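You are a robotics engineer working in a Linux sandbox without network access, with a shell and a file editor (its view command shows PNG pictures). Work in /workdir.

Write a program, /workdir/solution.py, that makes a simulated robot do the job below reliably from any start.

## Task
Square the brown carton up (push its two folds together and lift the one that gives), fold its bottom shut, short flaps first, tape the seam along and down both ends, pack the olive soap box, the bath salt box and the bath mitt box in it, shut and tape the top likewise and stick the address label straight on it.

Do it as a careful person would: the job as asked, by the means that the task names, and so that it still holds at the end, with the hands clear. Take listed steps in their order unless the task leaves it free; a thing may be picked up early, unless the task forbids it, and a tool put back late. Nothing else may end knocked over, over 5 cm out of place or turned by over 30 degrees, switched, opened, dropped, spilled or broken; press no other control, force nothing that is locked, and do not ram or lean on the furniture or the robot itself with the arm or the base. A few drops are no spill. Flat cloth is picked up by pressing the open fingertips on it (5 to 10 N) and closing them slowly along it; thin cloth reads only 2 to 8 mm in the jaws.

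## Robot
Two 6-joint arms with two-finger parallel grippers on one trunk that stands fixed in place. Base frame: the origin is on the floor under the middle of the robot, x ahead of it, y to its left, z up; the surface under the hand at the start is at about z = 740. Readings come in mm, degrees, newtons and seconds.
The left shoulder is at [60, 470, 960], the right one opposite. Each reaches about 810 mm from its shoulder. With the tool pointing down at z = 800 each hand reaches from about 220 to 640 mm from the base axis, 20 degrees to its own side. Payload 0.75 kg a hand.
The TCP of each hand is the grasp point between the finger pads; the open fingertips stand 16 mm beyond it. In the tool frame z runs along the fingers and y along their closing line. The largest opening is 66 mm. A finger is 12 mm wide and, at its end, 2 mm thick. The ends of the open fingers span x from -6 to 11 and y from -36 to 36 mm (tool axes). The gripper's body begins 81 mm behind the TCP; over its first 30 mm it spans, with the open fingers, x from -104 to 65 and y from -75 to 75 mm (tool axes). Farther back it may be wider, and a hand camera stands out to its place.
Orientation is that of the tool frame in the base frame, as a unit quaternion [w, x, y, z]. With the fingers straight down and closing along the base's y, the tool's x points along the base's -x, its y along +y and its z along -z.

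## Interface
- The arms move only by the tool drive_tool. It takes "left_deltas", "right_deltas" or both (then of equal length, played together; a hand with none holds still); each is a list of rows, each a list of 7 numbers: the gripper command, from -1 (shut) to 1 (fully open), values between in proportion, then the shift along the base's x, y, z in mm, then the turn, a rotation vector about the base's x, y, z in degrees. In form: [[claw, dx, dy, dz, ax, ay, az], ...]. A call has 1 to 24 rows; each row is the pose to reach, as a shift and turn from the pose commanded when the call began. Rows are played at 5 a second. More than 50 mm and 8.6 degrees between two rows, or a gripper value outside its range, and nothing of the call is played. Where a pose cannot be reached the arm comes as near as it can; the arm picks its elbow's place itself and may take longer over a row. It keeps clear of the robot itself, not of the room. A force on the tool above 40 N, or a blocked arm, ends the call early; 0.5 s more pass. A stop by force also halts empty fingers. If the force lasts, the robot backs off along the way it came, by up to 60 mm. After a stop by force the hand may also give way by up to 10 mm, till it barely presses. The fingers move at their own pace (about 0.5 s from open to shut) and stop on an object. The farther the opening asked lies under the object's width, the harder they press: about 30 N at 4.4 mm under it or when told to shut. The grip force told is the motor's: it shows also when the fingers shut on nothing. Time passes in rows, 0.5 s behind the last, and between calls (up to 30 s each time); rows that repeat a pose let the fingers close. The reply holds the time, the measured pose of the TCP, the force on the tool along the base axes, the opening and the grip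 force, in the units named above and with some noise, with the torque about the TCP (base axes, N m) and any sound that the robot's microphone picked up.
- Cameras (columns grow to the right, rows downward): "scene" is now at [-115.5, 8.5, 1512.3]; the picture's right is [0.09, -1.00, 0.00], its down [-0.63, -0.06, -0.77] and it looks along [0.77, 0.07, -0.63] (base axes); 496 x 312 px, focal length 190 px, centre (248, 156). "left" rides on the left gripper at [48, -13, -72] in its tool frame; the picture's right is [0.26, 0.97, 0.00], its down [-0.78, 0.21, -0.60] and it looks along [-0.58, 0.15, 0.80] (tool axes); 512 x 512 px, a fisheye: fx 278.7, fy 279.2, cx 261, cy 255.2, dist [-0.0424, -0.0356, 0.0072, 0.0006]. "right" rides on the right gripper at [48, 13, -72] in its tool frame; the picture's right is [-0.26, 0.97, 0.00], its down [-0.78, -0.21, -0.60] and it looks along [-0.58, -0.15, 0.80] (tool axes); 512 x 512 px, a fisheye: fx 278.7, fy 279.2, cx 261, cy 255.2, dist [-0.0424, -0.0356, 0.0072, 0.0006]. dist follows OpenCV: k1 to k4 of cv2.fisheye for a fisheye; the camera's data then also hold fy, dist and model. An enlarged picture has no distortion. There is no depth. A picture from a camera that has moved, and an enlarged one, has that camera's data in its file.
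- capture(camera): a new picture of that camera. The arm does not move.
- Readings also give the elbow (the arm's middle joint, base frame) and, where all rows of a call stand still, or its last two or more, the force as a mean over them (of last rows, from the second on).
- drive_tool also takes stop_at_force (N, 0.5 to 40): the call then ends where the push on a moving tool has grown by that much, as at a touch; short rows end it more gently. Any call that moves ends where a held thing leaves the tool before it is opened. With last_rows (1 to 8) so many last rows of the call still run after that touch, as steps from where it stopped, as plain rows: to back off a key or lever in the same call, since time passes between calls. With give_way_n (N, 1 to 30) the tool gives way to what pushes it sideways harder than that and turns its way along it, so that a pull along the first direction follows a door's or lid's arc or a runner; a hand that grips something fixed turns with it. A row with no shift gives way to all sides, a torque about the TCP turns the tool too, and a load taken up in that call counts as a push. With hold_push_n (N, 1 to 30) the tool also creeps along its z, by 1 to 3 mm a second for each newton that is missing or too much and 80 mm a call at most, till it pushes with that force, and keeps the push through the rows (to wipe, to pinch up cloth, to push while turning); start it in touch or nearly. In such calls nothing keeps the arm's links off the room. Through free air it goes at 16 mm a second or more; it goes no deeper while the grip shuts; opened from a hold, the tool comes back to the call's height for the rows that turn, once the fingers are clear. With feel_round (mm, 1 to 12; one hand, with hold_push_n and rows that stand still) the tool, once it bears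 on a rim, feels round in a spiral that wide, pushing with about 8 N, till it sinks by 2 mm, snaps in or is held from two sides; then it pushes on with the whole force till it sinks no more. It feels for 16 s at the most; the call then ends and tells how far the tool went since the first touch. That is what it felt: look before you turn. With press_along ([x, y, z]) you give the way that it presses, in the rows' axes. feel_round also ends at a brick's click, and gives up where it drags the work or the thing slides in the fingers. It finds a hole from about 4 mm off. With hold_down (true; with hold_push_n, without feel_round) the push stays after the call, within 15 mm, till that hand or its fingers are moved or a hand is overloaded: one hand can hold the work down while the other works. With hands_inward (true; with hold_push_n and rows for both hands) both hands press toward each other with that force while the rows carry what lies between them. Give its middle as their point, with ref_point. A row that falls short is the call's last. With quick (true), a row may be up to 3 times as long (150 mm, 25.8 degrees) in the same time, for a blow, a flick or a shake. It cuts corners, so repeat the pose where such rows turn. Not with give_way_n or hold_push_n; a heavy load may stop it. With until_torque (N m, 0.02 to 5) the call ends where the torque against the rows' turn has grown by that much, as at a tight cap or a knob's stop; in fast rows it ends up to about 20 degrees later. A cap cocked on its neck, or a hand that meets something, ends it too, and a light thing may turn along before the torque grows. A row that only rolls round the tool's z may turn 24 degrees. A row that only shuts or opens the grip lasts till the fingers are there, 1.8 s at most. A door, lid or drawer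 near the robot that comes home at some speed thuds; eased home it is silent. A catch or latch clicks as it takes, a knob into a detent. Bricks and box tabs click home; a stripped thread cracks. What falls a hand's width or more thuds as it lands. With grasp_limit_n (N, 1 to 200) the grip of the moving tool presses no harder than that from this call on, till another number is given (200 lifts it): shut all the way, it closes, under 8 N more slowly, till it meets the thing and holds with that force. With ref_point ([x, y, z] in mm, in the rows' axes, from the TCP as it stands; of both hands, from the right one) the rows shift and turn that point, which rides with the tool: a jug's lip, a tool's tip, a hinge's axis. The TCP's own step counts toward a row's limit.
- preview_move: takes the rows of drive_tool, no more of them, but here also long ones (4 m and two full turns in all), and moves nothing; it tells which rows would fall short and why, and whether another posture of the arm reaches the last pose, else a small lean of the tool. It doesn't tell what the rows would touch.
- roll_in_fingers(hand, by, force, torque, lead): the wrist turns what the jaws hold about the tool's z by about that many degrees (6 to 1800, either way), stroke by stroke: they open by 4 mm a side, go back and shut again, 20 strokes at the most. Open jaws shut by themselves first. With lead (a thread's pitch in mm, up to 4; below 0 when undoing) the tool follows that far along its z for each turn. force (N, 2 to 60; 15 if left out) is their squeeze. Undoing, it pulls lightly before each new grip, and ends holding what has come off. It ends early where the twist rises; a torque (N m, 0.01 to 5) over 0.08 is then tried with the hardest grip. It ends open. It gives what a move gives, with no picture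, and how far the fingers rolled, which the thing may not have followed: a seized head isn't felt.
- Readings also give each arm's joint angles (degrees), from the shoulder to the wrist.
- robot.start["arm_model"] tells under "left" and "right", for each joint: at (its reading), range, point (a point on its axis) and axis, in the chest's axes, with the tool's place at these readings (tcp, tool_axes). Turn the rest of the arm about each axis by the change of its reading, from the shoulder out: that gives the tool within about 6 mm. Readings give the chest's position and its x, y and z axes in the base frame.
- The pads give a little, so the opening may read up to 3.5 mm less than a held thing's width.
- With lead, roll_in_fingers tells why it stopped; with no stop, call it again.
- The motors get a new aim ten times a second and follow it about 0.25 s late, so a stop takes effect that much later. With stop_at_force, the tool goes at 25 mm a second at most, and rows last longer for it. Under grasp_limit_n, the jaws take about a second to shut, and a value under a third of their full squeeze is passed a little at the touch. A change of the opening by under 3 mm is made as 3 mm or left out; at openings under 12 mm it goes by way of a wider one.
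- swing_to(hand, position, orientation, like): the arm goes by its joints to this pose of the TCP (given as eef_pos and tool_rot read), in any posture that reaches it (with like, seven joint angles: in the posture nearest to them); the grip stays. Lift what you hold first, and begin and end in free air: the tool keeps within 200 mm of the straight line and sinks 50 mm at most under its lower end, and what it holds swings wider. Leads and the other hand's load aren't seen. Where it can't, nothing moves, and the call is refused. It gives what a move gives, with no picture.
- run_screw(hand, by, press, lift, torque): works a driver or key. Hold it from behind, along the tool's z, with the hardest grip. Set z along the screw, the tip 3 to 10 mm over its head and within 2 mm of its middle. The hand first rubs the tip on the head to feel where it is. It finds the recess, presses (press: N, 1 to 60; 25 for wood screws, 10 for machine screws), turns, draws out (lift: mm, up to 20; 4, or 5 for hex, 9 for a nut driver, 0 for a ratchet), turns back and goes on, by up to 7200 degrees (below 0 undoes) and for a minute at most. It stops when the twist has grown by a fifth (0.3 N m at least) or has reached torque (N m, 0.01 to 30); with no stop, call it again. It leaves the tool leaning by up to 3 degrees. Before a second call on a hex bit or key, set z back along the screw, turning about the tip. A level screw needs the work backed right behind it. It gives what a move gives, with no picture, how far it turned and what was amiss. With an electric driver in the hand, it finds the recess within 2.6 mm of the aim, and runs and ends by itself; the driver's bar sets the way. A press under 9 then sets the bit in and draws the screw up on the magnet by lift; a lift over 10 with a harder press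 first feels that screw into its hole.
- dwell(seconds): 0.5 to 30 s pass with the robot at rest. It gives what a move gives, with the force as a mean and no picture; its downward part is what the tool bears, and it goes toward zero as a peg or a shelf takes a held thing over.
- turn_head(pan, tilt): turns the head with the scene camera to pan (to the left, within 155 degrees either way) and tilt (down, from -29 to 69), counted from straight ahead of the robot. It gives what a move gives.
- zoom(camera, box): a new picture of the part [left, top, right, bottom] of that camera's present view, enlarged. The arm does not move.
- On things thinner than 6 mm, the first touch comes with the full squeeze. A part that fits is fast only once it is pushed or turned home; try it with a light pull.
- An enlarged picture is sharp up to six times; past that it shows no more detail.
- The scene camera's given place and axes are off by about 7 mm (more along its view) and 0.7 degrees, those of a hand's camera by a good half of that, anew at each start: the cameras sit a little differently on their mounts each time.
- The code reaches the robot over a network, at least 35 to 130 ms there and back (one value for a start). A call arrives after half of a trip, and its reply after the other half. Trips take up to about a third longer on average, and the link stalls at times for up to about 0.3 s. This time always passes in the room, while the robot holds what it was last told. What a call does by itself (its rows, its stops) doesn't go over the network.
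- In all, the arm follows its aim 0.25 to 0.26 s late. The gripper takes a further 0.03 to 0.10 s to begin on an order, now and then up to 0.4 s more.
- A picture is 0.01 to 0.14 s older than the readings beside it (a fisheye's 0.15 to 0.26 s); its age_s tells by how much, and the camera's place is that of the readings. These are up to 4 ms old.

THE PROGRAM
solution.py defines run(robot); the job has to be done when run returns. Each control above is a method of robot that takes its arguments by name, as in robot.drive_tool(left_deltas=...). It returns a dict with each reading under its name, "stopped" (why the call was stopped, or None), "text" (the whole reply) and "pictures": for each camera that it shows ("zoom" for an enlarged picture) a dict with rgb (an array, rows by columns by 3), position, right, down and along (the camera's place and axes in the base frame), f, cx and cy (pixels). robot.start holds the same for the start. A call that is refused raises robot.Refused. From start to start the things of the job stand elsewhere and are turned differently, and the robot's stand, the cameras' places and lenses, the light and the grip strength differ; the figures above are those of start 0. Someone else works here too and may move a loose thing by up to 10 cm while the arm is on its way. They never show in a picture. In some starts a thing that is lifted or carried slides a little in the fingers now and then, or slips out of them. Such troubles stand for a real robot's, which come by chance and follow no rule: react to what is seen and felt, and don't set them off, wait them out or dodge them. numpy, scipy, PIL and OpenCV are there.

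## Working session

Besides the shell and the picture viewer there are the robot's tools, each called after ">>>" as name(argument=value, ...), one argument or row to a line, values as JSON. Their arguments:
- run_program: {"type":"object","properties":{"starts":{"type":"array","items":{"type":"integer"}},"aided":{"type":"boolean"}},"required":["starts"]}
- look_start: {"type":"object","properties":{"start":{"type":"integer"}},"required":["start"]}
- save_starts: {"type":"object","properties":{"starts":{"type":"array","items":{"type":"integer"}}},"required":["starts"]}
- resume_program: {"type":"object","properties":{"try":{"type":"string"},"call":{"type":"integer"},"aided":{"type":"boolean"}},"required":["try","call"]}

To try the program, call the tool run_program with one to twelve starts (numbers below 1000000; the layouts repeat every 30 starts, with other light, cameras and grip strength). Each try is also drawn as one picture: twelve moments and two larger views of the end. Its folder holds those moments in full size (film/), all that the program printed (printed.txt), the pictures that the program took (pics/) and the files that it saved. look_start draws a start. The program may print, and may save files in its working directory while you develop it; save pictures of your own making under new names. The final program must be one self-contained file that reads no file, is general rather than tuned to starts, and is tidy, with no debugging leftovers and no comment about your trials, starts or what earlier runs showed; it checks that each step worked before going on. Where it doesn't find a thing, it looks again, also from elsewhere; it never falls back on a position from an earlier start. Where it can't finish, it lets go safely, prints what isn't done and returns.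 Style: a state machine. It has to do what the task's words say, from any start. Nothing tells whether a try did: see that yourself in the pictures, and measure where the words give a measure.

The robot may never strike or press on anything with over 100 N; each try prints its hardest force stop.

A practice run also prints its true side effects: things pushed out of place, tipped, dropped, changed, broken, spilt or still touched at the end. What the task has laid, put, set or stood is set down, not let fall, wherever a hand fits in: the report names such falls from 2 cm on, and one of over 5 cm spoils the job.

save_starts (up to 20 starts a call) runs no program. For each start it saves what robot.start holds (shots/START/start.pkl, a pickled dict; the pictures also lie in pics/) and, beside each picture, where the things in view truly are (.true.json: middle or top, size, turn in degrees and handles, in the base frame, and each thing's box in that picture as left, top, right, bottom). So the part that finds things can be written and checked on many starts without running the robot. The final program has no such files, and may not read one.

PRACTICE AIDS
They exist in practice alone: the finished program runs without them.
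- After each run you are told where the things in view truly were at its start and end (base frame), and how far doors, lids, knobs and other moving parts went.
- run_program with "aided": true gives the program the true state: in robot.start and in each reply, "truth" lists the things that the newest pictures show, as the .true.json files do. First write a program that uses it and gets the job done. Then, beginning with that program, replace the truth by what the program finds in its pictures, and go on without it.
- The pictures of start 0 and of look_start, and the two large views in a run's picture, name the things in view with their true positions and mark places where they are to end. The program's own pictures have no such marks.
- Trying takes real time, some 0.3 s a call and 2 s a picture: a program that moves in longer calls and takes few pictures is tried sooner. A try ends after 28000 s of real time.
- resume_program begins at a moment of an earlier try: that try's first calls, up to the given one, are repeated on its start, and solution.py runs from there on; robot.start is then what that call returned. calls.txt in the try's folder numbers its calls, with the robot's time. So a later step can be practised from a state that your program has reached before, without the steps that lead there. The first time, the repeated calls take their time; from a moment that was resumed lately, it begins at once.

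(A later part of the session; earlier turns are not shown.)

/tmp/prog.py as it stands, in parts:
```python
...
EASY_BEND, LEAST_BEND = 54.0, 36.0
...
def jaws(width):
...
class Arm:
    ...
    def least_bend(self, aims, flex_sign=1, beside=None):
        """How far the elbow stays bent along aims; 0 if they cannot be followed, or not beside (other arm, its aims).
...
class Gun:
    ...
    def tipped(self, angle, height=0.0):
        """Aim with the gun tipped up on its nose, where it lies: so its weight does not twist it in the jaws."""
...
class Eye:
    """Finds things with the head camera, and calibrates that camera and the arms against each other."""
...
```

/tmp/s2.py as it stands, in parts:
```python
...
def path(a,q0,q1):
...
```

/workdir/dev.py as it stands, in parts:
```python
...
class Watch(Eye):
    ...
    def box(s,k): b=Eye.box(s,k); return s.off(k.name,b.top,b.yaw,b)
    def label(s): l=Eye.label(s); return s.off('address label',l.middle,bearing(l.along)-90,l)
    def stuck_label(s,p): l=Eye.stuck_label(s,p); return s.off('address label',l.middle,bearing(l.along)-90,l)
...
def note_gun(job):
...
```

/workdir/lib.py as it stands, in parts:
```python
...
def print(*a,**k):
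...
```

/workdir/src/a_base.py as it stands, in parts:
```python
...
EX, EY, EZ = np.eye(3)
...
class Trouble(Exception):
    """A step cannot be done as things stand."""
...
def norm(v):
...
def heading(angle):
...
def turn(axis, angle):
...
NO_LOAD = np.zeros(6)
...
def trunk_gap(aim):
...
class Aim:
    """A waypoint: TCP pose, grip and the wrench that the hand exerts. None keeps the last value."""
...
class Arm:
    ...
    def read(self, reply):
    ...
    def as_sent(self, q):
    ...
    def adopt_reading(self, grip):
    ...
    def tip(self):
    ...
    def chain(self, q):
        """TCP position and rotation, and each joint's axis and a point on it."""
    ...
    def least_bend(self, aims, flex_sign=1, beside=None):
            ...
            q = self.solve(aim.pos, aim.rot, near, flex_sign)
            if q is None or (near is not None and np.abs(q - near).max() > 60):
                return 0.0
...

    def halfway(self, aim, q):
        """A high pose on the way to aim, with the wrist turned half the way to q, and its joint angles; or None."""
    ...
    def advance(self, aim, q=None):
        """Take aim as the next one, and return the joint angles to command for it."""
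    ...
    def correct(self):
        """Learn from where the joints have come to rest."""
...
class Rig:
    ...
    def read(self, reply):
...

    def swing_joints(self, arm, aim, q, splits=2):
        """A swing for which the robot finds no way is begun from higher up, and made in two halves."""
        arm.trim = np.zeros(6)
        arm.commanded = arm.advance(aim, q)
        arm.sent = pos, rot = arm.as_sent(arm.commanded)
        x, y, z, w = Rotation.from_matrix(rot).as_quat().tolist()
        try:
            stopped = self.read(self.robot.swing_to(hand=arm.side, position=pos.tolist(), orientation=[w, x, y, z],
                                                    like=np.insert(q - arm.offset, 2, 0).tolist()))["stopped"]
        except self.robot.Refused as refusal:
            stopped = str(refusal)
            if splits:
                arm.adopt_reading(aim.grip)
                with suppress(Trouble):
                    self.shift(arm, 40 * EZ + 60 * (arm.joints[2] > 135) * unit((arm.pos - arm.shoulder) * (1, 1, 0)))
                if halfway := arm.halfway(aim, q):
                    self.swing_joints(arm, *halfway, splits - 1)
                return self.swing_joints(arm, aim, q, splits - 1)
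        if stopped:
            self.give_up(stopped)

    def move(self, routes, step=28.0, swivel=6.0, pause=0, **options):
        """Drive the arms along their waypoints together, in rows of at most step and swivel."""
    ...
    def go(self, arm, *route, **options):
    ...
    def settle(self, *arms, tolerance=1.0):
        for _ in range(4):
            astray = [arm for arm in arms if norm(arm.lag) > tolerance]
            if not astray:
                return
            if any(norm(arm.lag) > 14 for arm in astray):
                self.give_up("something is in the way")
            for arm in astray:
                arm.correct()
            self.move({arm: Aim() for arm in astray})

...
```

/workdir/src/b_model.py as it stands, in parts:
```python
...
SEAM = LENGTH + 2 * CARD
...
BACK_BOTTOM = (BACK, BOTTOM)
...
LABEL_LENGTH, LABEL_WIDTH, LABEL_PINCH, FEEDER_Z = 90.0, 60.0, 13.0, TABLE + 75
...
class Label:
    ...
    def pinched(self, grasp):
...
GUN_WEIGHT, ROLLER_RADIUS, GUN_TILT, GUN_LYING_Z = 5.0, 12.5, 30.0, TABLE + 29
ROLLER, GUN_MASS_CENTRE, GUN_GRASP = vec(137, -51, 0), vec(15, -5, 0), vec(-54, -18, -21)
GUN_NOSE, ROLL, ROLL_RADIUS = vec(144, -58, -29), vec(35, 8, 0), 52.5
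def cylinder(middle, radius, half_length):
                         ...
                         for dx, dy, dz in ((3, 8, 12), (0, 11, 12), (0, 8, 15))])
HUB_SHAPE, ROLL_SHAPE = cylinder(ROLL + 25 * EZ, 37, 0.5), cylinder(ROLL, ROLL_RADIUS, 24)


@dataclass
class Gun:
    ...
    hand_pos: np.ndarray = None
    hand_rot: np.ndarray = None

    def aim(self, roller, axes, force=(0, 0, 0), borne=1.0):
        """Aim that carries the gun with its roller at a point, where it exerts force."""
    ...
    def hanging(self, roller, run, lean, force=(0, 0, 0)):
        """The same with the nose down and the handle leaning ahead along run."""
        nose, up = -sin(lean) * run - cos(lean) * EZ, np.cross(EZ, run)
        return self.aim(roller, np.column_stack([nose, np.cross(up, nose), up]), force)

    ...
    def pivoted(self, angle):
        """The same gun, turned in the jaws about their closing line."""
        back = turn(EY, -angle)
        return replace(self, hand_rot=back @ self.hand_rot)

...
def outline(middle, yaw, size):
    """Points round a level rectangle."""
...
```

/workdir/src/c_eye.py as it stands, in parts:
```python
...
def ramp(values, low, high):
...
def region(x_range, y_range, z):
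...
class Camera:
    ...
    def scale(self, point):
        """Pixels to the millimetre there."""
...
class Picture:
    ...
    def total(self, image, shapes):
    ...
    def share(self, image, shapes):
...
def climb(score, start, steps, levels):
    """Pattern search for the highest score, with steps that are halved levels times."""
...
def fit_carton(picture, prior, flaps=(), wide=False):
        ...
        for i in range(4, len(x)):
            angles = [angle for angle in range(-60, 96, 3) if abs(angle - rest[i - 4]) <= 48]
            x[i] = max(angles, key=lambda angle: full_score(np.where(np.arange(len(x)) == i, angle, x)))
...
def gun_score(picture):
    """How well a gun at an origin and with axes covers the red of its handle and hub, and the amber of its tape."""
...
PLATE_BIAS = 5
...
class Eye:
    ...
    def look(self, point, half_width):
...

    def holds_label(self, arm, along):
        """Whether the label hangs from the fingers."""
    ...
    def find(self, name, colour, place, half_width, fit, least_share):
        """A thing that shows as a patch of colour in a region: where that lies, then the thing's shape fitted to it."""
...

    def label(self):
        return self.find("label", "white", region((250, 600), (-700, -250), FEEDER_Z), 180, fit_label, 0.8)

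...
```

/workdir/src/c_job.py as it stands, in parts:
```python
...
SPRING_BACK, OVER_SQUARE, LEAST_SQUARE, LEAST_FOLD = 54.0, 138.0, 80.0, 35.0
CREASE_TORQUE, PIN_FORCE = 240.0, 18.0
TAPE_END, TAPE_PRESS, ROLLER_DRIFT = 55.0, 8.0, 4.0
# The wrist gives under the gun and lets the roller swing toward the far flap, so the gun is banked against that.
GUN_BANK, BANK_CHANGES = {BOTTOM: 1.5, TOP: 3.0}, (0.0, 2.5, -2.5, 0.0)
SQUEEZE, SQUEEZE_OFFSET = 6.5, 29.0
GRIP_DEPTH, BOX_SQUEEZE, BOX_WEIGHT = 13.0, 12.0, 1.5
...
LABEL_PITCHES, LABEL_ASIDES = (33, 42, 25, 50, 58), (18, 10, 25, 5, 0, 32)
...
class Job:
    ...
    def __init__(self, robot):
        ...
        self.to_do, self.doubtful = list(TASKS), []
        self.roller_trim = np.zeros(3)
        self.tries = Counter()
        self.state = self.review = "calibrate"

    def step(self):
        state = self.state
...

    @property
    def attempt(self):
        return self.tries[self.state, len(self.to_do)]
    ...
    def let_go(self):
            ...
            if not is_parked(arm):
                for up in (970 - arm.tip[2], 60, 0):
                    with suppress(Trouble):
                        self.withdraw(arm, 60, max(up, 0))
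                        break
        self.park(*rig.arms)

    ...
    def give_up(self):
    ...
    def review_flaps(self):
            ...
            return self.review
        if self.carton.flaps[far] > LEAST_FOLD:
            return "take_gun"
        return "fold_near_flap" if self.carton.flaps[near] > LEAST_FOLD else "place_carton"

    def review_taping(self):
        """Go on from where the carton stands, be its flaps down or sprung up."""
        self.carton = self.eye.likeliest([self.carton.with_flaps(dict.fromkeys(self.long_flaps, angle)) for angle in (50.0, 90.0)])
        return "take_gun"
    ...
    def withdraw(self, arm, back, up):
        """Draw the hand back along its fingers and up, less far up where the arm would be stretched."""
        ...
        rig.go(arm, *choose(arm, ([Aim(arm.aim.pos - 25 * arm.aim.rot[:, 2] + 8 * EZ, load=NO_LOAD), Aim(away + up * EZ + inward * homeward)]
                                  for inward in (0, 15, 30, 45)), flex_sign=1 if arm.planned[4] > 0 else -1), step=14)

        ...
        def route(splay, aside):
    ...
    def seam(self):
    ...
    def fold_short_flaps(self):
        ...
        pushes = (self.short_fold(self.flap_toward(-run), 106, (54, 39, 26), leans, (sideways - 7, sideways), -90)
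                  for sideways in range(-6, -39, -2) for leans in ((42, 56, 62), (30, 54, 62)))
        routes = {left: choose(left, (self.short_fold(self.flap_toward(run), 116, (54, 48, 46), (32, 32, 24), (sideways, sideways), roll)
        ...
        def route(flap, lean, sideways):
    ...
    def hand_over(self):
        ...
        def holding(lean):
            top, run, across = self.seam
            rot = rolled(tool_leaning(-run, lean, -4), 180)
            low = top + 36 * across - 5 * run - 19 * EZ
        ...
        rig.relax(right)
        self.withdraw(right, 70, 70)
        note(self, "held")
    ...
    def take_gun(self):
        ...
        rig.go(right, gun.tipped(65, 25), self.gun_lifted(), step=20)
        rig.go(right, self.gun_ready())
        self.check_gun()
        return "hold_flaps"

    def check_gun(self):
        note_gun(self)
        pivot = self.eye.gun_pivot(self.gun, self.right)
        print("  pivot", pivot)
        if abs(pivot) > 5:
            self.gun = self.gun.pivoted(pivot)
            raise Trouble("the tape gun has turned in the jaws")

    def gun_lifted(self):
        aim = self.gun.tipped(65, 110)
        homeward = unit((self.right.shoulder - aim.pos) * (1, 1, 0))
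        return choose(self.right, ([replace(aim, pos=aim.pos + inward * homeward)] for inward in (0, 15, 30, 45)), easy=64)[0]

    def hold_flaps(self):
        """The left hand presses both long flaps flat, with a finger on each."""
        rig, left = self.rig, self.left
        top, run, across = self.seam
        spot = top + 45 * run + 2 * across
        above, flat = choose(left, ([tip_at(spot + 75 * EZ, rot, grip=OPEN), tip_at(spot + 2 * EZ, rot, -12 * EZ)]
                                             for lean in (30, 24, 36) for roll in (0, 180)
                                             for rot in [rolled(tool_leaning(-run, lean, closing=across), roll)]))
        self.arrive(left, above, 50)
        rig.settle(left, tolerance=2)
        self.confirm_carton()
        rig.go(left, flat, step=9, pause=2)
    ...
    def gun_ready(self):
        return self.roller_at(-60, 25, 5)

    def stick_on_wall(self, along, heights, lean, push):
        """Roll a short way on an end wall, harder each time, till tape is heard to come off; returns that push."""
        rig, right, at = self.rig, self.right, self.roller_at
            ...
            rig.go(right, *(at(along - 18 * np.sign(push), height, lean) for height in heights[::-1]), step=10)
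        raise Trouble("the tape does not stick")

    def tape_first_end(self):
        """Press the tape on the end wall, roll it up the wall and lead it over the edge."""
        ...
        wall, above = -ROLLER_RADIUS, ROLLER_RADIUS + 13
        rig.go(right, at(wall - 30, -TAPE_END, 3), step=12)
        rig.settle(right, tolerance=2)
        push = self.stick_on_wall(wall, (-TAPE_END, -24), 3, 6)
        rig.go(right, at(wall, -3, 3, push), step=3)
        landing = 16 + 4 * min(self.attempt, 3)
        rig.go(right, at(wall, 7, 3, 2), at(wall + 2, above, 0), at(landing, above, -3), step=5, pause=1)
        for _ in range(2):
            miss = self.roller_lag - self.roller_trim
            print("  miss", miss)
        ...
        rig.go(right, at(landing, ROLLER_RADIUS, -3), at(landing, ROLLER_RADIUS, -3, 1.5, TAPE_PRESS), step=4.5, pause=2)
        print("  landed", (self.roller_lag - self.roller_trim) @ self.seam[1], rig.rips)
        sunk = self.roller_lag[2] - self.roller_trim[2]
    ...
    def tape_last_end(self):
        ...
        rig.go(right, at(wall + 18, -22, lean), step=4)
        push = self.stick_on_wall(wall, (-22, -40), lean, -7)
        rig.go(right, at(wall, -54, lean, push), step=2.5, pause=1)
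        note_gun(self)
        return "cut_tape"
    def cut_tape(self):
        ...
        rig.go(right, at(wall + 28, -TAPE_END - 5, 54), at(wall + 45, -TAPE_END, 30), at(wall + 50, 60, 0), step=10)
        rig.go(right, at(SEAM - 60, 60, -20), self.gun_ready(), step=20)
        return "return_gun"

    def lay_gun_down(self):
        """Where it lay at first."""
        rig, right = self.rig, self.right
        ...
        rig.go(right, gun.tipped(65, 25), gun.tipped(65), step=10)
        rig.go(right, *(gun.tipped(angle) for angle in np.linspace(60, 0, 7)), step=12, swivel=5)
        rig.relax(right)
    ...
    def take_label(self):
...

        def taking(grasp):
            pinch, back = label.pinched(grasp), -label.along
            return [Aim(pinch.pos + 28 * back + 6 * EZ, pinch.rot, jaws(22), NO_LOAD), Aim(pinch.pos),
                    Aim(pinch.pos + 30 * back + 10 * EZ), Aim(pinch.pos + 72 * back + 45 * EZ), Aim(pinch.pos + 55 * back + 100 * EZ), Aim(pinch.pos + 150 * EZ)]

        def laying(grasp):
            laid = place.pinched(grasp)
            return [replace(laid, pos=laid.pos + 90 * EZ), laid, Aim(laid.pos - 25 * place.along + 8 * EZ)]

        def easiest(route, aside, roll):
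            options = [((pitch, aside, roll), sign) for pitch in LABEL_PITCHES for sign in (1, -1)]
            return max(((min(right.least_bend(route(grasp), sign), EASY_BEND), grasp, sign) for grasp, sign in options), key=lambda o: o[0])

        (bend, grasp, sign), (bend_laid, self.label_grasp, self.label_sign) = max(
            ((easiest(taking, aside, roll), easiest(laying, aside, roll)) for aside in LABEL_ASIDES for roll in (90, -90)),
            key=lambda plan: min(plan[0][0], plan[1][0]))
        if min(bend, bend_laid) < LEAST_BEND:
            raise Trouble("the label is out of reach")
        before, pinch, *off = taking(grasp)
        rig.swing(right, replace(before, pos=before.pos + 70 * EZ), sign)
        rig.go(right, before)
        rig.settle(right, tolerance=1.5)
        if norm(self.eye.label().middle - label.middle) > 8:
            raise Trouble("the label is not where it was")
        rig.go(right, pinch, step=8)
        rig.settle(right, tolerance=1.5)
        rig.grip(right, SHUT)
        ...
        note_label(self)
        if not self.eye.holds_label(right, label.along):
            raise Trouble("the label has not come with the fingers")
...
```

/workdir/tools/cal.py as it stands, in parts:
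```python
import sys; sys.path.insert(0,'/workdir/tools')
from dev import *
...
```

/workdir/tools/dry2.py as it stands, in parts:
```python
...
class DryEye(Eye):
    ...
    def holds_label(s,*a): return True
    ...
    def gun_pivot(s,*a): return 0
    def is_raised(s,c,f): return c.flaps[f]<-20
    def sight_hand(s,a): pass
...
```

```bash
cd /workdir; cat > /tmp/e2.py <<'E'
import sys; sys.path.insert(0,'/workdir/tools')
from ed import sub
sub('src/b_model.py',
('HUB_SHAPE, ROLL_SHAPE = cylinder(ROLL + 25 * EZ, 37, 0.5), cylinder(ROLL, ROLL_RADIUS, 24)\n',
 '''HUB_SHAPE, ROLL_SHAPE = cylinder(ROLL + 25 * EZ, 37, 0.5), cylinder(ROLL, ROLL_RADIUS, 24)
ROLLER_FRONT = np.array([ROLLER + ROLLER_RADIUS * heading(angle) + z * EZ for angle in (-110, -90, -70, -50) for z in (-24, 24)])
'''),
('    hand_rot: np.ndarray = None\n','    hand_rot: np.ndarray = None\n    pivot: float = 0.0\n'),
('''        """The same with the nose down and the handle leaning ahead along run."""''',
 '''        """The same with the nose down and the handle leaning ahead along run. A turn in the jaws is made good only in part."""'''),
('np.column_stack([nose, np.cross(up, nose), up]), force)','np.column_stack([nose, np.cross(up, nose), up]) @ turn(EY, 0.6 * self.pivot), force)'),
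('''        back = turn(EY, -angle)
        return replace(self, hand_rot=back @ self.hand_rot)''','''        return replace(self, hand_rot=turn(EY, -angle) @ self.hand_rot, pivot=self.pivot + angle)'''),
)
sub('src/c_eye.py',
('for angle in range(-60, 96, 3) if','for angle in range(-60 if flaps[i - 4] == BACK_BOTTOM else -15, 96, 3) if'),
(('    def holds_label(self','    def is_raised('),
'''    def still_shows(self, label):
        picture = self.look(label.middle, 180)
        print("  white", picture.share(picture.colours["white"], [label.corners]))
        return picture.share(picture.colours["white"], [label.corners]) > 0.3

    def gun_pivot(self, gun, arm):
        """By how much more the gun has turned in the jaws: finely by the tape on its roller, roughly by its outline."""
        origin, axes = gun.pose(arm.pos, arm.rot)
        picture = self.look(origin + axes @ (ROLL + ROLLER) / 2, 230)
        outline_score, tape = gun_score(picture), 2 * ramp(picture.warmth, 0.8, 1.1) - 1

        def roller_score(x):
            origin, axes = gun.pivoted(x[0]).pose(arm.pos, arm.rot)
            return picture.total(tape, [origin + (ROLLER_FRONT + x[1] * EY) @ axes.T]) / picture.camera.scale(origin) ** 2

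        rough = max(range(-30, 41), key=lambda angle: outline_score(*gun.pivoted(angle).pose(arm.pos, arm.rot))) - PLATE_BIAS
        start = max(itertools.product(range(rough - 6, rough + 10), range(-18, 13, 3)), key=roller_score)
        area, (fine, _) = climb(roller_score, start, (0.6, 2), 2)
        print("  pivot", rough, round(fine, 1), round(area))
        return fine if area > 180 else rough * (abs(rough) > 8)

'''),
('''    def label(self):
        return self.find("label", "white", region((250, 600), (-700, -250), FEEDER_Z), 180, fit_label, 0.8)''',
'''    def label(self, least_share=0.8):
        return self.find("label", "white", region((250, 600), (-700, -250), FEEDER_Z), 180, fit_label, least_share)'''),
)
sub('src/a_base.py',
('''            if q is None or (near is not None and np.abs(q - near).max() > 60):''',
 '''            if q is None or (near is not None and (np.abs(q - near).max() > 60 or q[4] * near[4] < 0)):'''),
(('    def swing_joints(self','    def move(self, routes'),
'''    def swing_joints(self, arm, aim, q, splits=2):
        """A swing for which the robot finds no way is driven row by row if it stays high, or else made in two halves."""
        arm.trim = np.zeros(6)
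        arm.commanded = arm.advance(aim, q)
        arm.sent = pos, rot = arm.as_sent(arm.commanded)
        x, y, z, w = Rotation.from_matrix(rot).as_quat().tolist()
        try:
            stopped = self.read(self.robot.swing_to(hand=arm.side, position=pos.tolist(), orientation=[w, x, y, z],
                                                    like=np.insert(q - arm.offset, 2, 0).tolist()))["stopped"]
        except self.robot.Refused as refusal:
            stopped = str(refusal)
            arm.adopt_reading(aim.grip)
            print("  refused", arm.joints, q)
            if line := arm.joint_line(q):
                return self.go(arm, *line, aim, swivel=7)
            if splits and (halfway := arm.halfway(aim, q)):
                self.swing_joints(arm, *halfway, splits - 1)
                return self.swing_joints(arm, aim, q, splits - 1)
        if stopped:
            self.give_up(stopped)

'''),
('    def halfway(self, aim, q):','''    def joint_line(self, q):
        """Aims along the joints' straight way to q; None if that straightens the wrist, dips or nears the trunk."""
        line = [Aim(*self.chain(joints)[:2]) for joints in np.linspace(self.joints, q, math.ceil(np.abs(q - self.joints).max() / 8) + 2)]
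        lowest = min(line[0].pos[2], line[-1].pos[2]) - 25
        if q[4] * self.joints[4] > 0 and all(aim.pos[2] > lowest and trunk_gap(aim) > 15 for aim in line[1:-1]):
            return line[1:]

    def halfway(self, aim, q):'''),
('''        for _ in range(4):
            astray = [arm for arm in arms if norm(arm.lag) > tolerance]
            if not astray:
                return
            if any(norm(arm.lag) > 14 for arm in astray):
                self.give_up("something is in the way")
            for arm in astray:
                arm.correct()
''','''        for rounds in range(4):
            astray = [arm for arm in arms if norm(arm.lag) > tolerance]
            if not astray:
                return
            for arm in astray:
                if norm(arm.lag) < 14:
                    arm.correct()
                elif rounds:
                    self.give_up("something is in the way")
'''),
)
sub('src/c_job.py',
(('TAPE_END, TAPE_PRESS, ROLLER_DRIFT','SQUEEZE, SQUEEZE_OFFSET'),'''TAPE_END, TAPE_PRESS, MOST_PIVOT = 55.0, 8.0, 13.0
# Pressed on a wall, the gun gives toward the far flap by about so much.
WALL_DRIFT = 6.0
'''),
('''            self.roller_trim = np.zeros(3)
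            rig.go(self.right, Aim(self.right.pos + 15 * EZ, load=NO_LOAD), Aim(self.right.pos + 90 * EZ), step=12)
            rig.go(self.right, self.gun_ready(), step=20)
            self.lay_gun_down()
''','''            with suppress(Trouble):
                self.clear_gun()
            self.lay_gun_down()
'''),
('''                for up in (970 - arm.tip[2], 60, 0):
''','''                for up in (970 - arm.tip[2], 60, 0) * int(arm.tip[2] < 1100):
'''),
('''        if self.carton.flaps[far] > LEAST_FOLD:
            return "take_gun"
        return "fold_near_flap" if self.carton.flaps[near] > LEAST_FOLD else "place_carton"
''','''        if self.carton.flaps[far] > LEAST_FOLD:
            return "take_gun"
        if self.carton.flaps[near] > LEAST_FOLD:
            return "fold_near_flap"
        self.carton = self.eye.carton(self.carton, *self.short_flaps)
        return "place_carton"
'''),
(('''        rig.go(right, self.gun_ready())
        self.check_gun()''','    def gun_lifted(self):'),'''        rig.go(right, self.gun_ready())
        self.follow_pivot()
        if abs(self.gun.pivot) > MOST_PIVOT:
            raise Trouble("the tape gun has turned in the jaws")
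        return "hold_flaps"

    def follow_pivot(self):
        """See by how much more the gun has turned in the jaws, and reckon with that from now on."""
        note_gun(self)
        pivot = self.eye.gun_pivot(self.gun, self.right)
        self.gun = self.gun.pivoted(pivot)
        return pivot

    def clear_gun(self):
        """Lift the gun off the carton, wherever it is there, and bring it back before the first end."""
        rig, right = self.rig, self.right
        top, run, _ = self.seam
        origin, axes = self.gun.pose(right.pos, right.rot)
        along = (origin + axes @ ROLLER - top) @ run + SEAM / 2
        self.roller_trim = np.zeros(3)
        if along > SEAM - 20:
            rig.go(right, self.roller_at(SEAM + 60, 0, 30), self.roller_at(SEAM + 60, 60, 0), step=10)
        if along > -5:
            rig.go(right, self.roller_at(min(along, SEAM - 60), 60, -20), step=12)
        if along > -45:
            rig.go(right, self.gun_ready(), step=20)

'''),
(('        top, run, across = self.seam\n        point = top + (along - SEAM / 2) * run','    @property\n    def roller_lag'),
'''        top, run, _ = self.seam
        return self.gun.hanging(top + (along - SEAM / 2) * run + height * EZ + self.roller_trim, run, lean, onward * run - down * EZ)

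'''),
('''        return self.roller_at(-60, 25, 5)
''','''        ready = self.roller_at(-60, 25, 5)
        return replace(ready, pos=ready.pos - 30 * self.seam[2])
'''),
('''        rig.go(right, at(wall - 30, -TAPE_END, 3), step=12)
''','''        self.roller_trim = -WALL_DRIFT * self.seam[2]
        rig.go(right, at(wall - 30, -TAPE_END, 3), step=12)
'''),
(('''        for _ in range(2):
            miss = self.roller_lag''','        print("  landed"'),'''        self.follow_pivot()
        for _ in range(2):
            for _ in range(2):
                rig.go(right, at(landing, above, -3), step=5, pause=1)
                miss = self.roller_lag - self.roller_trim
                print("  miss", miss)
                if norm(miss) < 4:
                    break
                self.roller_trim = np.clip(self.roller_trim + miss, -15, 15)
            rig.go(right, at(landing, ROLLER_RADIUS, -3), at(landing, ROLLER_RADIUS, -3, 1.5, TAPE_PRESS), step=4.5, pause=2)
            if abs(self.follow_pivot()) < 3:
                break
'''),
('''        self.roller_trim = np.zeros(3)
        self.carton = self.eye.glimpse(self.carton)
        return "tape_last_end"
''','''        self.roller_trim = -WALL_DRIFT * across
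        self.follow_pivot()
        self.carton = self.eye.glimpse(self.carton)
        return "tape_last_end"
'''),
('''        push = self.stick_on_wall(wall, (-22, -40), lean, -7)
        rig.go(right, at(wall, -54, lean, push), step=2.5, pause=1)
''','''        if push := self.stick_on_wall(wall, (-22, -40), lean, -7):
            rig.go(right, at(wall, -54, lean, push), step=2.5, pause=1)
'''),
('''till tape is heard to come off; returns that push."""''','''till tape is heard to come off; returns that push, or None."""'''),
('''        raise Trouble("the tape does not stick")

''','''
'''),
('''        push = self.stick_on_wall(wall, (-TAPE_END, -24), 3, 6)
''','''        push = self.stick_on_wall(wall, (-TAPE_END, -24), 3, 6)
        if not push:
            raise Trouble("the tape does not stick")
'''),
('''        rig.go(right, at(SEAM - 60, 60, -20), self.gun_ready(), step=20)
''','''        rig.go(right, at(SEAM - 60, 60, -20), self.gun_ready(), step=20)
        self.follow_pivot()
'''),
('''        if norm(self.eye.label().middle - label.middle) > 8:''','''        if norm(self.eye.label(least_share=0.4).middle - label.middle) > 8:'''),
('''        if not self.eye.holds_label(right, label.along):''','''        if self.eye.still_shows(label):'''),
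)
E
python3 /tmp/e2.py; grep -n "holds_label\|gun_pivot" tools/*.py; sed -n 1,60p tools/dry2.py
```

```text
tools/dry2.py:34:    def holds_label(s,*a): return True
tools/dry2.py:36:    def gun_pivot(s,*a): return 0
"""kinematic dry run of the src/ program over starts: dry2.py start.. (U=state to stop at, V=1 to print the log)"""
import sys,os,pickle,glob,json; sys.path.insert(0,'/workdir')
import tempfile; os.chdir(tempfile.mkdtemp())
from dev import *
import dev
class Fake:
    class Refused(Exception): pass
    def __init__(s,st): s.start=st; s.rig=None
    def __getattr__(s,n):
        def f(**k):
            for key in ('left_deltas','right_deltas'):
                p=np.zeros(7)
                for r in k.get(key,[]):
                    if norm(np.array(r[1:4])-p[1:4])>50 or norm(turn_between(turn_by(p[4:]),turn_by(r[4:])))>8.6: log('!! ROW TOO LONG',key,np.round(np.array(r)-p,1))
                    p=np.array(r)
            r=dict(s.start,text='rip',stopped=None,truth=[]); r['pictures']=dict(s.start['pictures'],zoom=s.start['pictures']['scene']); return r
        return f
orig=Arm.read; cur=[]
def read(a,reply):
    if a.aim is None: return orig(a,reply)
    a.pos,a.rot,a.joints=a.aim.pos,a.aim.rot,a.planned; a.width=(a.aim.grip+1)*33 if a.aim.grip>-1 else (20 if a.side=='right' and a.pos[1]<-150 and a.pos[2]<800 else 3.0)
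    if cur and 'box' in cur[0].state and a.aim.grip==-1: a.width=(cur[0].boxes_left or BOXES)[0].size[1]-1
    a.reading=(*a.as_sent(a.planned),a.planned-a.offset)
    a.worst=min(getattr(a,'worst',99),np.minimum(a.planned-JOINT_LOW,JOINT_HIGH-a.planned).min())
Arm.read=read
def td(j,arm,point,rot,table=0): j.rig.go(arm,tip_at(point,rot)); return point[2]
Job.touch_down=td
class DryEye(Eye):
    def carton(s,prior,*f): return replace(prior,shear=90) if prior.shear>80 else prior
    def face(s,p): pass
    def nearest(s,prior,*f): return prior,999
    def glimpse(s,prior,*f): return prior
    def is_taped(s,*a): return True
    def holds_label(s,*a): return True
    def stuck_label(s,p): return p
    def gun_pivot(s,*a): return 0
    def is_raised(s,c,f): return c.flaps[f]<-20
    def sight_hand(s,a): pass
    def calibrate(s):
        if not s.error.any():
            s.error+=1; r=np.random.default_rng(st_no+1000*int(os.environ.get('SEED',0)))
            for a in s.rig.arms: a.offset=r.normal(size=6)*OFFSET_SPREAD*float(os.environ.get('OFF',0))
        return [20,20]
    def flat_carton(s):
        T=s.robot.truth; yaw=T['brown carton inside']['yaw']; c=vec(*T['brown carton back wall']['centre'])-140*heading(yaw); return Carton(vec(*c[:2],TABLE+CARD),turn(EZ,yaw))
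    def gun(s): t=s.robot.truth['red tape gun']; return Gun(vec(*t['centre']),turn(EZ,t['yaw']))
    def box(s,kind): t=s.robot.truth[kind.name]; return Box(kind,vec(*t['centre'][:2],t['foot_top_z'][1]),t['yaw'])
    def label(s): t=s.robot.truth['address label']; return Label(vec(*t['centre']),heading(t['yaw']+90))
    def lane(s,p): return Lane(EDGE[st_no],{5:545,11:595}.get(st_no,EDGE[st_no]+425),p,s.gun(),[s.box(k) for k in BOXES])
Tap.last=None
M.note=M.note_box=M.note_label=M.note_gun=lambda *a:None
def grid(x,y,z): return np.array([(a,b,c) for a in x for b in y for c in z],float)
L=np.linspace
from functools import lru_cache
from scipy.spatial.distance import cdist
def hand_points(arm,aim): return aim.pos+hand_local((aim.grip+1)*16.5 if aim.grip>-1 else 0,arm.sign)@aim.rot.T
@lru_cache(None)
def hand_local(h,sg):
    P=[grid((-6-t*20,6+t*24),(-h-2-t*32,-h,h,h+2+t*32),(-97*t,)) for t in L(0,1,7)]
    P+=[grid(L(-28,28,5),L(-66,66,13),(-97,-116,-135)),grid(L(-104,-55,3),(-22,0,22),(-97,-145)),grid((38,65),(0,26*sg),(-80,-105)),grid((-35,0,35),(-35,0,35),(-160,-190,-216))]
```

```bash
cd /workdir; cat > /tmp/e3.py <<'E'
import sys; sys.path.insert(0,'/workdir/tools')
from ed import sub
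sub('src/b_model.py',('0.6 * self.pivot','0.3 * self.pivot'))
sub('src/c_job.py',
(('        def taking(grasp):','        before, pinch, *off = taking(grasp)'),'''        def taking(grasp):
            pinch, back = label.pinched(grasp), -label.along
            steep = label.pinched((min(grasp[0] + 22, 65), *grasp[1:])).rot
            return [Aim(pinch.pos + 28 * back + 6 * EZ, pinch.rot, jaws(22), NO_LOAD), Aim(pinch.pos), Aim(pinch.pos + 30 * back + 10 * EZ),
                    Aim(pinch.pos + 72 * back + 45 * EZ), Aim(pinch.pos + 65 * back + 110 * EZ, steep), Aim(pinch.pos + 30 * back + 165 * EZ)]

        def laying(grasp):
            laid = place.pinched(grasp)
            return [replace(laid, pos=laid.pos + 90 * EZ), laid, Aim(laid.pos - 25 * place.along + 8 * EZ)]

        def easiest(route, aside, roll, sign):
            options = [(pitch, aside, roll) for pitch in LABEL_PITCHES]
            return max(((min(right.least_bend(route(grasp), sign), EASY_BEND), grasp, sign) for grasp in options), key=lambda o: o[0])

        def worth(plan):
            """Turning the wrist over on the way with the label counts against a plan."""
            (bend, _, sign), (bend_laid, _, sign_laid) = plan
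            return min(bend, bend_laid) - 12 * (sign != sign_laid)

        (bend, grasp, sign), (bend_laid, self.label_grasp, self.label_sign) = max(
            (plan for aside in LABEL_ASIDES for roll in (90, -90)
             for plan in itertools.product(*([easiest(route, aside, roll, sign) for sign in (1, -1)] for route in (taking, laying)))), key=worth)
        print("  plan", round(bend), grasp, sign, round(bend_laid), self.label_grasp, self.label_sign)
        if min(bend, bend_laid) < LEAST_BEND:
            raise Trouble("the label is out of reach")
'''),
)
sub('tools/dry2.py',('    def holds_label(s,*a): return True','    def still_shows(s,*a): return False'),
('    def gun_pivot(s,*a): return 0',"    def gun_pivot(s,g,a): return float(os.environ.get('PIV',0))-g.pivot"),
('    def label(s): t=','    def label(s,**k): t='))
sub('dev.py',('def label(s): l=Eye.label(s);','def label(s,**k): l=Eye.label(s,**k);'))
E
python3 /tmp/e3.py; cat tools/dryall.sh; sed -n 60,200p tools/dry2.py; OFF=1 PIV=10 tools/dryall.sh 2>&1 | cut -c1-200
```

```text
#!/bin/bash
cd /workdir; OMP_NUM_THREADS=1 python3 tools/dry2.py $(seq 0 14) > /tmp/d1 & OMP_NUM_THREADS=1 python3 tools/dry2.py $(seq 15 29) > /tmp/d2; wait; cat /tmp/d1 /tmp/d2 | sed 's/== None @[0-9]*//' | cut -c1-400
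    P+=[grid(L(-28,28,5),L(-66,66,13),(-97,-116,-135)),grid(L(-104,-55,3),(-22,0,22),(-97,-145)),grid((38,65),(0,26*sg),(-80,-105)),grid((-35,0,35),(-35,0,35),(-160,-190,-216))]
    return np.vstack(P)+(0,0,TIP)
GUNP=np.vstack([[ROLL+52.5*heading(a)+z*EZ for a in range(0,360,20) for z in(-26,26)],grid(L(-153,-35,5),(-29,-7),(-15,15)),grid((125,150),(-63,-25),(-29,26))])
def boxdist(P,c,size,yaw):
    q=np.abs((P-c)@turn(EZ,yaw))-np.asarray(size)/2; return np.min(np.linalg.norm(np.maximum(q,0),axis=1)+np.minimum(q.max(1),0))
def obstacles(j):
    T=j.rig.robot.truth; o={}
    for k in BOXES:
        if k in j.boxes_left: t=T[k.name]; o[k.name[-8:-4]]=lambda P,t=t:boxdist(P,vec(*t['centre']),t['size'],t['yaw'])
    g=T['red tape gun']; G=turn(EZ,g['yaw']); gc=vec(*g['centre'])
    def gun(P):
        Q=(P-gc)@G; r=np.maximum(np.hypot(*(Q-ROLL)[:,:2].T)-52.5,np.abs(Q[:,2])-29).min()
        return min(r,boxdist(Q,vec(-94,-18,0),(118,22,30),0),boxdist(Q,vec(120,-35,0),(60,56,58),0))
    o['gun']=gun; l=T['address label']; o['feed']=lambda P:boxdist(P,vec(*l['centre'][:2],777)+38*heading(l['yaw']+90),(120,118,75),l['yaw'])
    f=[t for k,t in T.items() if t.get('size',[0])[0]==420]; f=f[0] if f else dict(centre=(j.lane.back+96 if j.lane else 800,0,0),yaw=-90,size=(900,))
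    def leaf(P):
        Q=(P-vec(*f['centre'][:2],740))@turn(EZ,f['yaw']+90); return np.maximum.reduce([(-96+Q[:,2]*0.364-Q[:,0])*0.94,np.abs(Q[:,1])-f['size'][0]/2,Q[:,2]-265]).min()
    o['leaf']=leaf; return o
def check(tag,P,skip=()):
    for k,f in obstacles(cur[0]).items():
        if k not in skip:
            key=tag+'>'+k; d=f(P); low[key]=min(low.get(key,999),d)
            if d<6 and os.environ.get('V'): log('   near',key,round(d),'tip',ii(P[:4].mean(0)),'pt',ii(min(P,key=lambda p:f(p[None]))))
def carton_points(c):
    P=[]
    for w in range(4):
        m,a,n=c.wall_frame(w); P+=[m+a*i+c.axes[:,1]*k+n*CARD for i in L(-.5,.5,9) for k in L(-48,48,4)]
        for e in (BOTTOM,TOP):
            h,a,o,n=c.flap_frame((w,e)); P+=[h+a*i+o*k+n*CARD for i in L(-.5,.5,9) for k in (35,70)]
    return np.array(P)
adv=Arm.advance; low={}
def advance(a,aim,q=None):
    r=adv(a,aim,q); k=a.side[0]; low[k]=min(low.get(k,999),a.planned[2]); low['gap']=min(low.get('gap',999),trunk_gap(aim))
    if cur:
        j=cur[0]; held=k=='r' and j.gun is not None and ('tape' in j.state or 'gun' in j.state)
        P=hand_points(a,aim); check(k,P,['gun']*held+['feed']*(j.state=='take_label')+([(j.boxes_left or BOXES)[0].name[-8:-4]] if 'box' in j.state else []))
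        low[k+'>table']=min(low.get(k+'>table',999),P[28+28:,2].min()-740)
        o=j.left if k=='r' else j.right
        if norm(o.aim.pos-aim.pos)<300: low['hands']=min(low.get('hands',999),cdist(P,hand_points(o,o.aim)).min())
        if held and j.gun.hand_pos is not None and aim.grip==-1:
            G=aim.rot@j.gun.hand_rot.T; Q=aim.pos+(GUNP-j.gun.hand_pos)@G.T; check('G',Q,['gun'])
            if 'gun' in j.state: low['G>carton']=min(low.get('G>carton',999),cdist(Q,j.cp).min())
        if j.state in('fold_short_flaps','hand_over') and k=='r':
            for fl in j.long_flaps:
                h,al,o,n=j.carton.with_flaps({fl:min(j.carton.flaps[fl],0)}).flap_frame(fl); Q=np.abs((P-h-35*o-CARD/2*n)@np.array([unit(al),o,n]).T)-(100,35,CARD/2)
                low[k+'>long']=min(low.get(k+'>long',999),np.min(np.linalg.norm(np.maximum(Q,0),axis=1)+np.minimum(Q.max(1),0)))
        if 'gun' in j.state and k=='r': low['r>carton']=min(low.get('r>carton',999),cdist(P,j.cp).min())
    return r
Arm.advance=advance
swg=Rig.swing
def swing(rig,arm,aim,flex_sign=1):
    q0=arm.planned; swg(rig,arm,aim,flex_sign); q1=arm.planned; j=cur[0]
    if j.carton is None: return
    C=carton_points(j.carton); ds=[]
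    for t in L(0,1,25):
        p,r,ax,pts=arm.chain(q0+t*(q1-q0)); P=hand_points(arm,Aim(p,r,arm.aim.grip))
        F=np.array([pts[2]+k*(pts[3]-pts[2]) for k in L(0,1,10)])
        ds.append(min(cdist(P,C).min(),cdist(F,C).min()-40))
        if 0<t<1: check('S'+arm.side[0],P)
    k='S'+arm.side[0]+('p' if norm(arm.aim.pos-PARKED[arm.side])<30 else 'h')+'>C'
    if min(ds)<min(30,ds[0]-2,ds[-1]-2): low[k+f'({min(ds):.0f}@{np.argmin(ds)})']=0
Rig.swing=swing
stp=Job.step
def step(j):
    cur[:]=[j]; low.clear(); name=j.state; j.cp=carton_points(j.carton) if j.carton else None; stp(j)
    if name not in('survey','calibrate'): check('C',carton_points(j.carton))
    if name=='square': check('C',carton_points(replace(j.carton,shear=135)))
    bad=[f'{k}{v:.0f}' for k,v in low.items() if v<(3 if k=='gap' else 7 if len(k)>1 else 55 if k=='r' and ('gun' in name or 'tape' in name) else 48)]
    if bad: log('!!',name,*bad)
Job.step=step
ch=M.choose
def choose(arm,routes,**k):
    routes=list(routes)
    try: return ch(arm,routes,**k)
    except Trouble:
        log('offset',arm.offset)
        for r in routes[:int(os.environ.get('NR',8))]:
            why(arm,r[:1]+r[1:][-int(os.environ.get("NL",2)):],beside=k.get('beside'))
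        raise
M.choose=choose
for st_no in map(int,sys.argv[1:]):
    open('log.txt','w').close()
    st=pickle.load(open(f'/workdir/shots/{st_no}/start.pkl','rb')); st['truth']=json.load(open(f'/workdir/shots/{st_no}/all.json'))
    job=go(Fake(st),eye=DryEye,until=os.environ.get('U'),most=0)
    Z=open('log.txt').read().strip().split('\n')
    if os.environ.get('V'): print('\n'.join(Z))
    else: print(st_no,[l for l in Z if l.startswith('==')][-1],*[l[2:200]+';' for l in Z if l.startswith(('!!',os.environ.get('P','!!')))][:12])
0   fold_near_flap Srh>C(25@5)0;  tape_last_end r49;  return_gun gap-23;  return_gun gap-23;
1   hand_over r45;  fold_near_flap Srh>C(29@4)0;
2   hand_over r45;
3   hand_over r45;  return_gun gap-16;  return_gun gap-16;
4   fold_near_flap Srh>C(29@4)0;  tape_last_end r53;
5 == recover @39  slide_flat C>leaf-4;  slide_flat C>leaf-4;  raise flap: the work is out of the left arm's reach;  raise_flap C>leaf-4;
6   hand_over r45;  take_gun gap1;  return_gun gap-27;  take_gun gap1;  return_gun gap-27;
7   fold_near_flap Srh>C(29@4)0;  take_gun r>carton4;  tape_last_end r52;  return_gun r>carton5;
8   hand_over r44;  take_gun G>feed4;  return_gun G>feed4;  take_gun G>feed4;  return_gun G>feed4;
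9   hand_over r44;  return_gun gap-12;  hand_over r47;  return_gun gap-12;
10   raise_flap r>table6;  fold_near_flap Srh>C(25@5)0;  tape_last_end r50;  return_gun gap-23;  return_gun gap-23;
11   open_carton r>gun5;  hand_over r46;  return_gun gap-13;  return_gun gap-13;
12   hand_over r45;  return_gun gap-2;  turn_over l>mitt4;  return_gun gap-2;
13   hand_over r45;  return_gun gap-4;  return_gun gap-4;
14   hand_over r45;  return_gun gap-15;  return_gun gap-15;
15   hand_over r45;  return_gun gap-16;  return_gun gap-16;
16   hand_over r45;  return_gun gap-6;  return_gun gap-6;
17   hand_over r46;  hand_over r47;
18   hand_over r45;  turn_over r>gun3;
19   hand_over r45;
20   hand_over r45;
21   hand_over r48;  fold_near_flap Srh>C(21@5)0;  tape_last_end r45;  cut_tape r54;  return_gun gap-2;  turn_over r>gun3;  tape_last_end r53;  return_gun gap-2;
22 == recover @376  raise_flap r>table6;  hand_over r47;  return_gun gap2;  return_gun gap2;  press label: the work is out of the left arm's reach;
23   hand_over r45;  return_gun gap-17;  return_gun gap-17;
24   fold_short_flaps r>long5;  fold_near_flap Srh>C(9@12)0;  tape_first_end r53;  tape_last_end r45;  cut_tape r53;  fold_short_flaps r>long3;  fold_near_flap Srh>C(23@5)0;  tape_last_end r53;
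25   hand_over r45;  hand_over r47;
26   hand_over r45;  hand_over r48;
27   fold_short_flaps r>long5;  fold_near_flap Srh>C(9@12)0;  tape_first_end r52;  tape_last_end r45;  cut_tape r53;  fold_short_flaps r>long3;  fold_near_flap Srh>C(23@5)0;  tape_last_end r53;
28   hand_over r45;
29   hand_over r45;  return_gun gap-12;  return_gun gap-12;
```

```bash
cd /workdir; cat > /tmp/e4.py <<'E'
import sys; sys.path.insert(0,'/workdir/tools')
from ed import sub
sub('src/c_job.py',
('for sideways in range(-6, -39, -2)','for sideways in range(-14, -39, -2)'),
('self.withdraw(right, 70, 70)','self.withdraw(right, 75, 85)'),
('for inward in (0, 15, 30, 45)), flex_sign','for inward in (0, 15, 30, 45, 60)), flex_sign'),
('''        """Where it lay at first."""''','''        """Where it lay at first. With its nose on the table, the gun is turned back in the jaws."""'''),
('''        rig.go(right, *(gun.tipped(angle) for angle in np.linspace(60, 0, 7)), step=12, swivel=5)''',
 '''        rig.go(right, *(gun.pivoted(gun.pivot * (angle / 65 - 1)).tipped(angle) for angle in np.linspace(60, 0, 7)), step=12, swivel=5)'''),
)
E
python3 /tmp/e4.py; OFF=1 PIV=10 P='  plan' tools/dryall.sh 2>&1 | cut -c1-260
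```

```text
0   tape_last_end r49; plan 54 (25, 18, 90) 1 54 (33, 18, 90) 1;
1   hand_over r45; plan 54 (58, 18, 90) 1 54 (33, 18, 90) 1;
2   hand_over r45; plan 54 (33, 18, 90) 1 54 (42, 18, 90) 1;
3   hand_over r45; plan 54 (33, 18, 90) 1 54 (42, 18, 90) 1;
4   tape_last_end r53; plan 54 (33, 18, 90) 1 54 (42, 18, 90) 1;
5 == recover @39  slide_flat C>leaf-4;  slide_flat C>leaf-4;  raise flap: the work is out of the left arm's reach;  raise_flap C>leaf-4;
6   hand_over r45;  take_gun gap1;  return_gun gap1;  take_gun gap1;  return_gun gap1; plan 54 (33, 18, 90) 1 54 (33, 18, 90) 1;
7   take_gun r>carton4;  tape_last_end r52;  return_gun r>carton5; plan 54 (58, 18, 90) 1 54 (42, 18, 90) 1;
8   hand_over r44;  take_gun G>feed4;  return_gun G>feed4;  take_gun G>feed4;  return_gun G>feed4; plan 54 (33, 18, 90) 1 54 (33, 18, 90) 1;
9   hand_over r47; plan 54 (33, 18, 90) 1 54 (42, 18, 90) 1;
10   raise_flap r>table6;  tape_last_end r50; plan 54 (58, 18, 90) 1 54 (33, 18, 90) 1;
11   open_carton r>gun5; plan 54 (33, 18, 90) 1 54 (42, 18, 90) 1;
12   hand_over r45;  turn_over l>mitt4; plan 54 (33, 18, 90) 1 54 (42, 18, 90) 1;
13   hand_over r45; plan 54 (33, 18, 90) 1 54 (33, 18, 90) 1;
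14   hand_over r45; plan 54 (33, 18, 90) 1 54 (42, 18, 90) 1;
15   hand_over r45; plan 54 (50, 18, 90) 1 54 (42, 18, 90) 1;
16   hand_over r45; plan 54 (25, 10, -90) 1 54 (33, 10, -90) 1;
17   hand_over r46;  hand_over r47; plan 54 (33, 18, 90) 1 54 (42, 18, 90) 1;
18   hand_over r45;  return_gun r>carton7;  turn_over r>gun3; plan 54 (33, 18, 90) 1 54 (33, 18, 90) 1;
19   hand_over r45; plan 54 (58, 18, 90) 1 54 (33, 18, 90) 1;
20   hand_over r45; plan 54 (33, 18, 90) -1 54 (42, 18, 90) -1;
21   hand_over r48;  tape_last_end r45;  cut_tape r54;  turn_over r>gun3;  tape_last_end r53; plan 54 (50, 10, -90) 1 54 (42, 10, -90) 1;
22 == recover @376  raise_flap r>table6;  hand_over r47; plan 54 (50, 10, -90) 1 54 (33, 10, -90) 1;  press label: the work is out of the left arm's reach;
23   hand_over r45; plan 54 (33, 18, 90) 1 54 (33, 18, 90) 1;
24   fold_short_flaps r>long5;  fold_near_flap Srh>C(14@13)0;  tape_first_end r53;  tape_last_end r45;  cut_tape r53;  fold_short_flaps r>long3;  tape_last_end r53; plan 54 (33, 18, 90) -1 54 (42, 18, 90) -1;
25   hand_over r45;  hand_over r47; plan 54 (33, 18, 90) 1 54 (33, 18, 90) 1;
26   hand_over r45;  hand_over r48; plan 54 (33, 18, 90) 1 54 (33, 18, 90) 1;
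27   fold_short_flaps r>long5;  fold_near_flap Srh>C(14@13)0;  tape_first_end r52;  tape_last_end r45;  cut_tape r53;  fold_short_flaps r>long3;  tape_last_end r53; plan 54 (25, 18, 90) -1 54 (42, 18, 90) -1;
28   hand_over r45; plan 54 (33, 18, 90) 1 54 (42, 18, 90) 1;
29   hand_over r45; plan 54 (33, 18, 90) 1 54 (42, 18, 90) 1;
```

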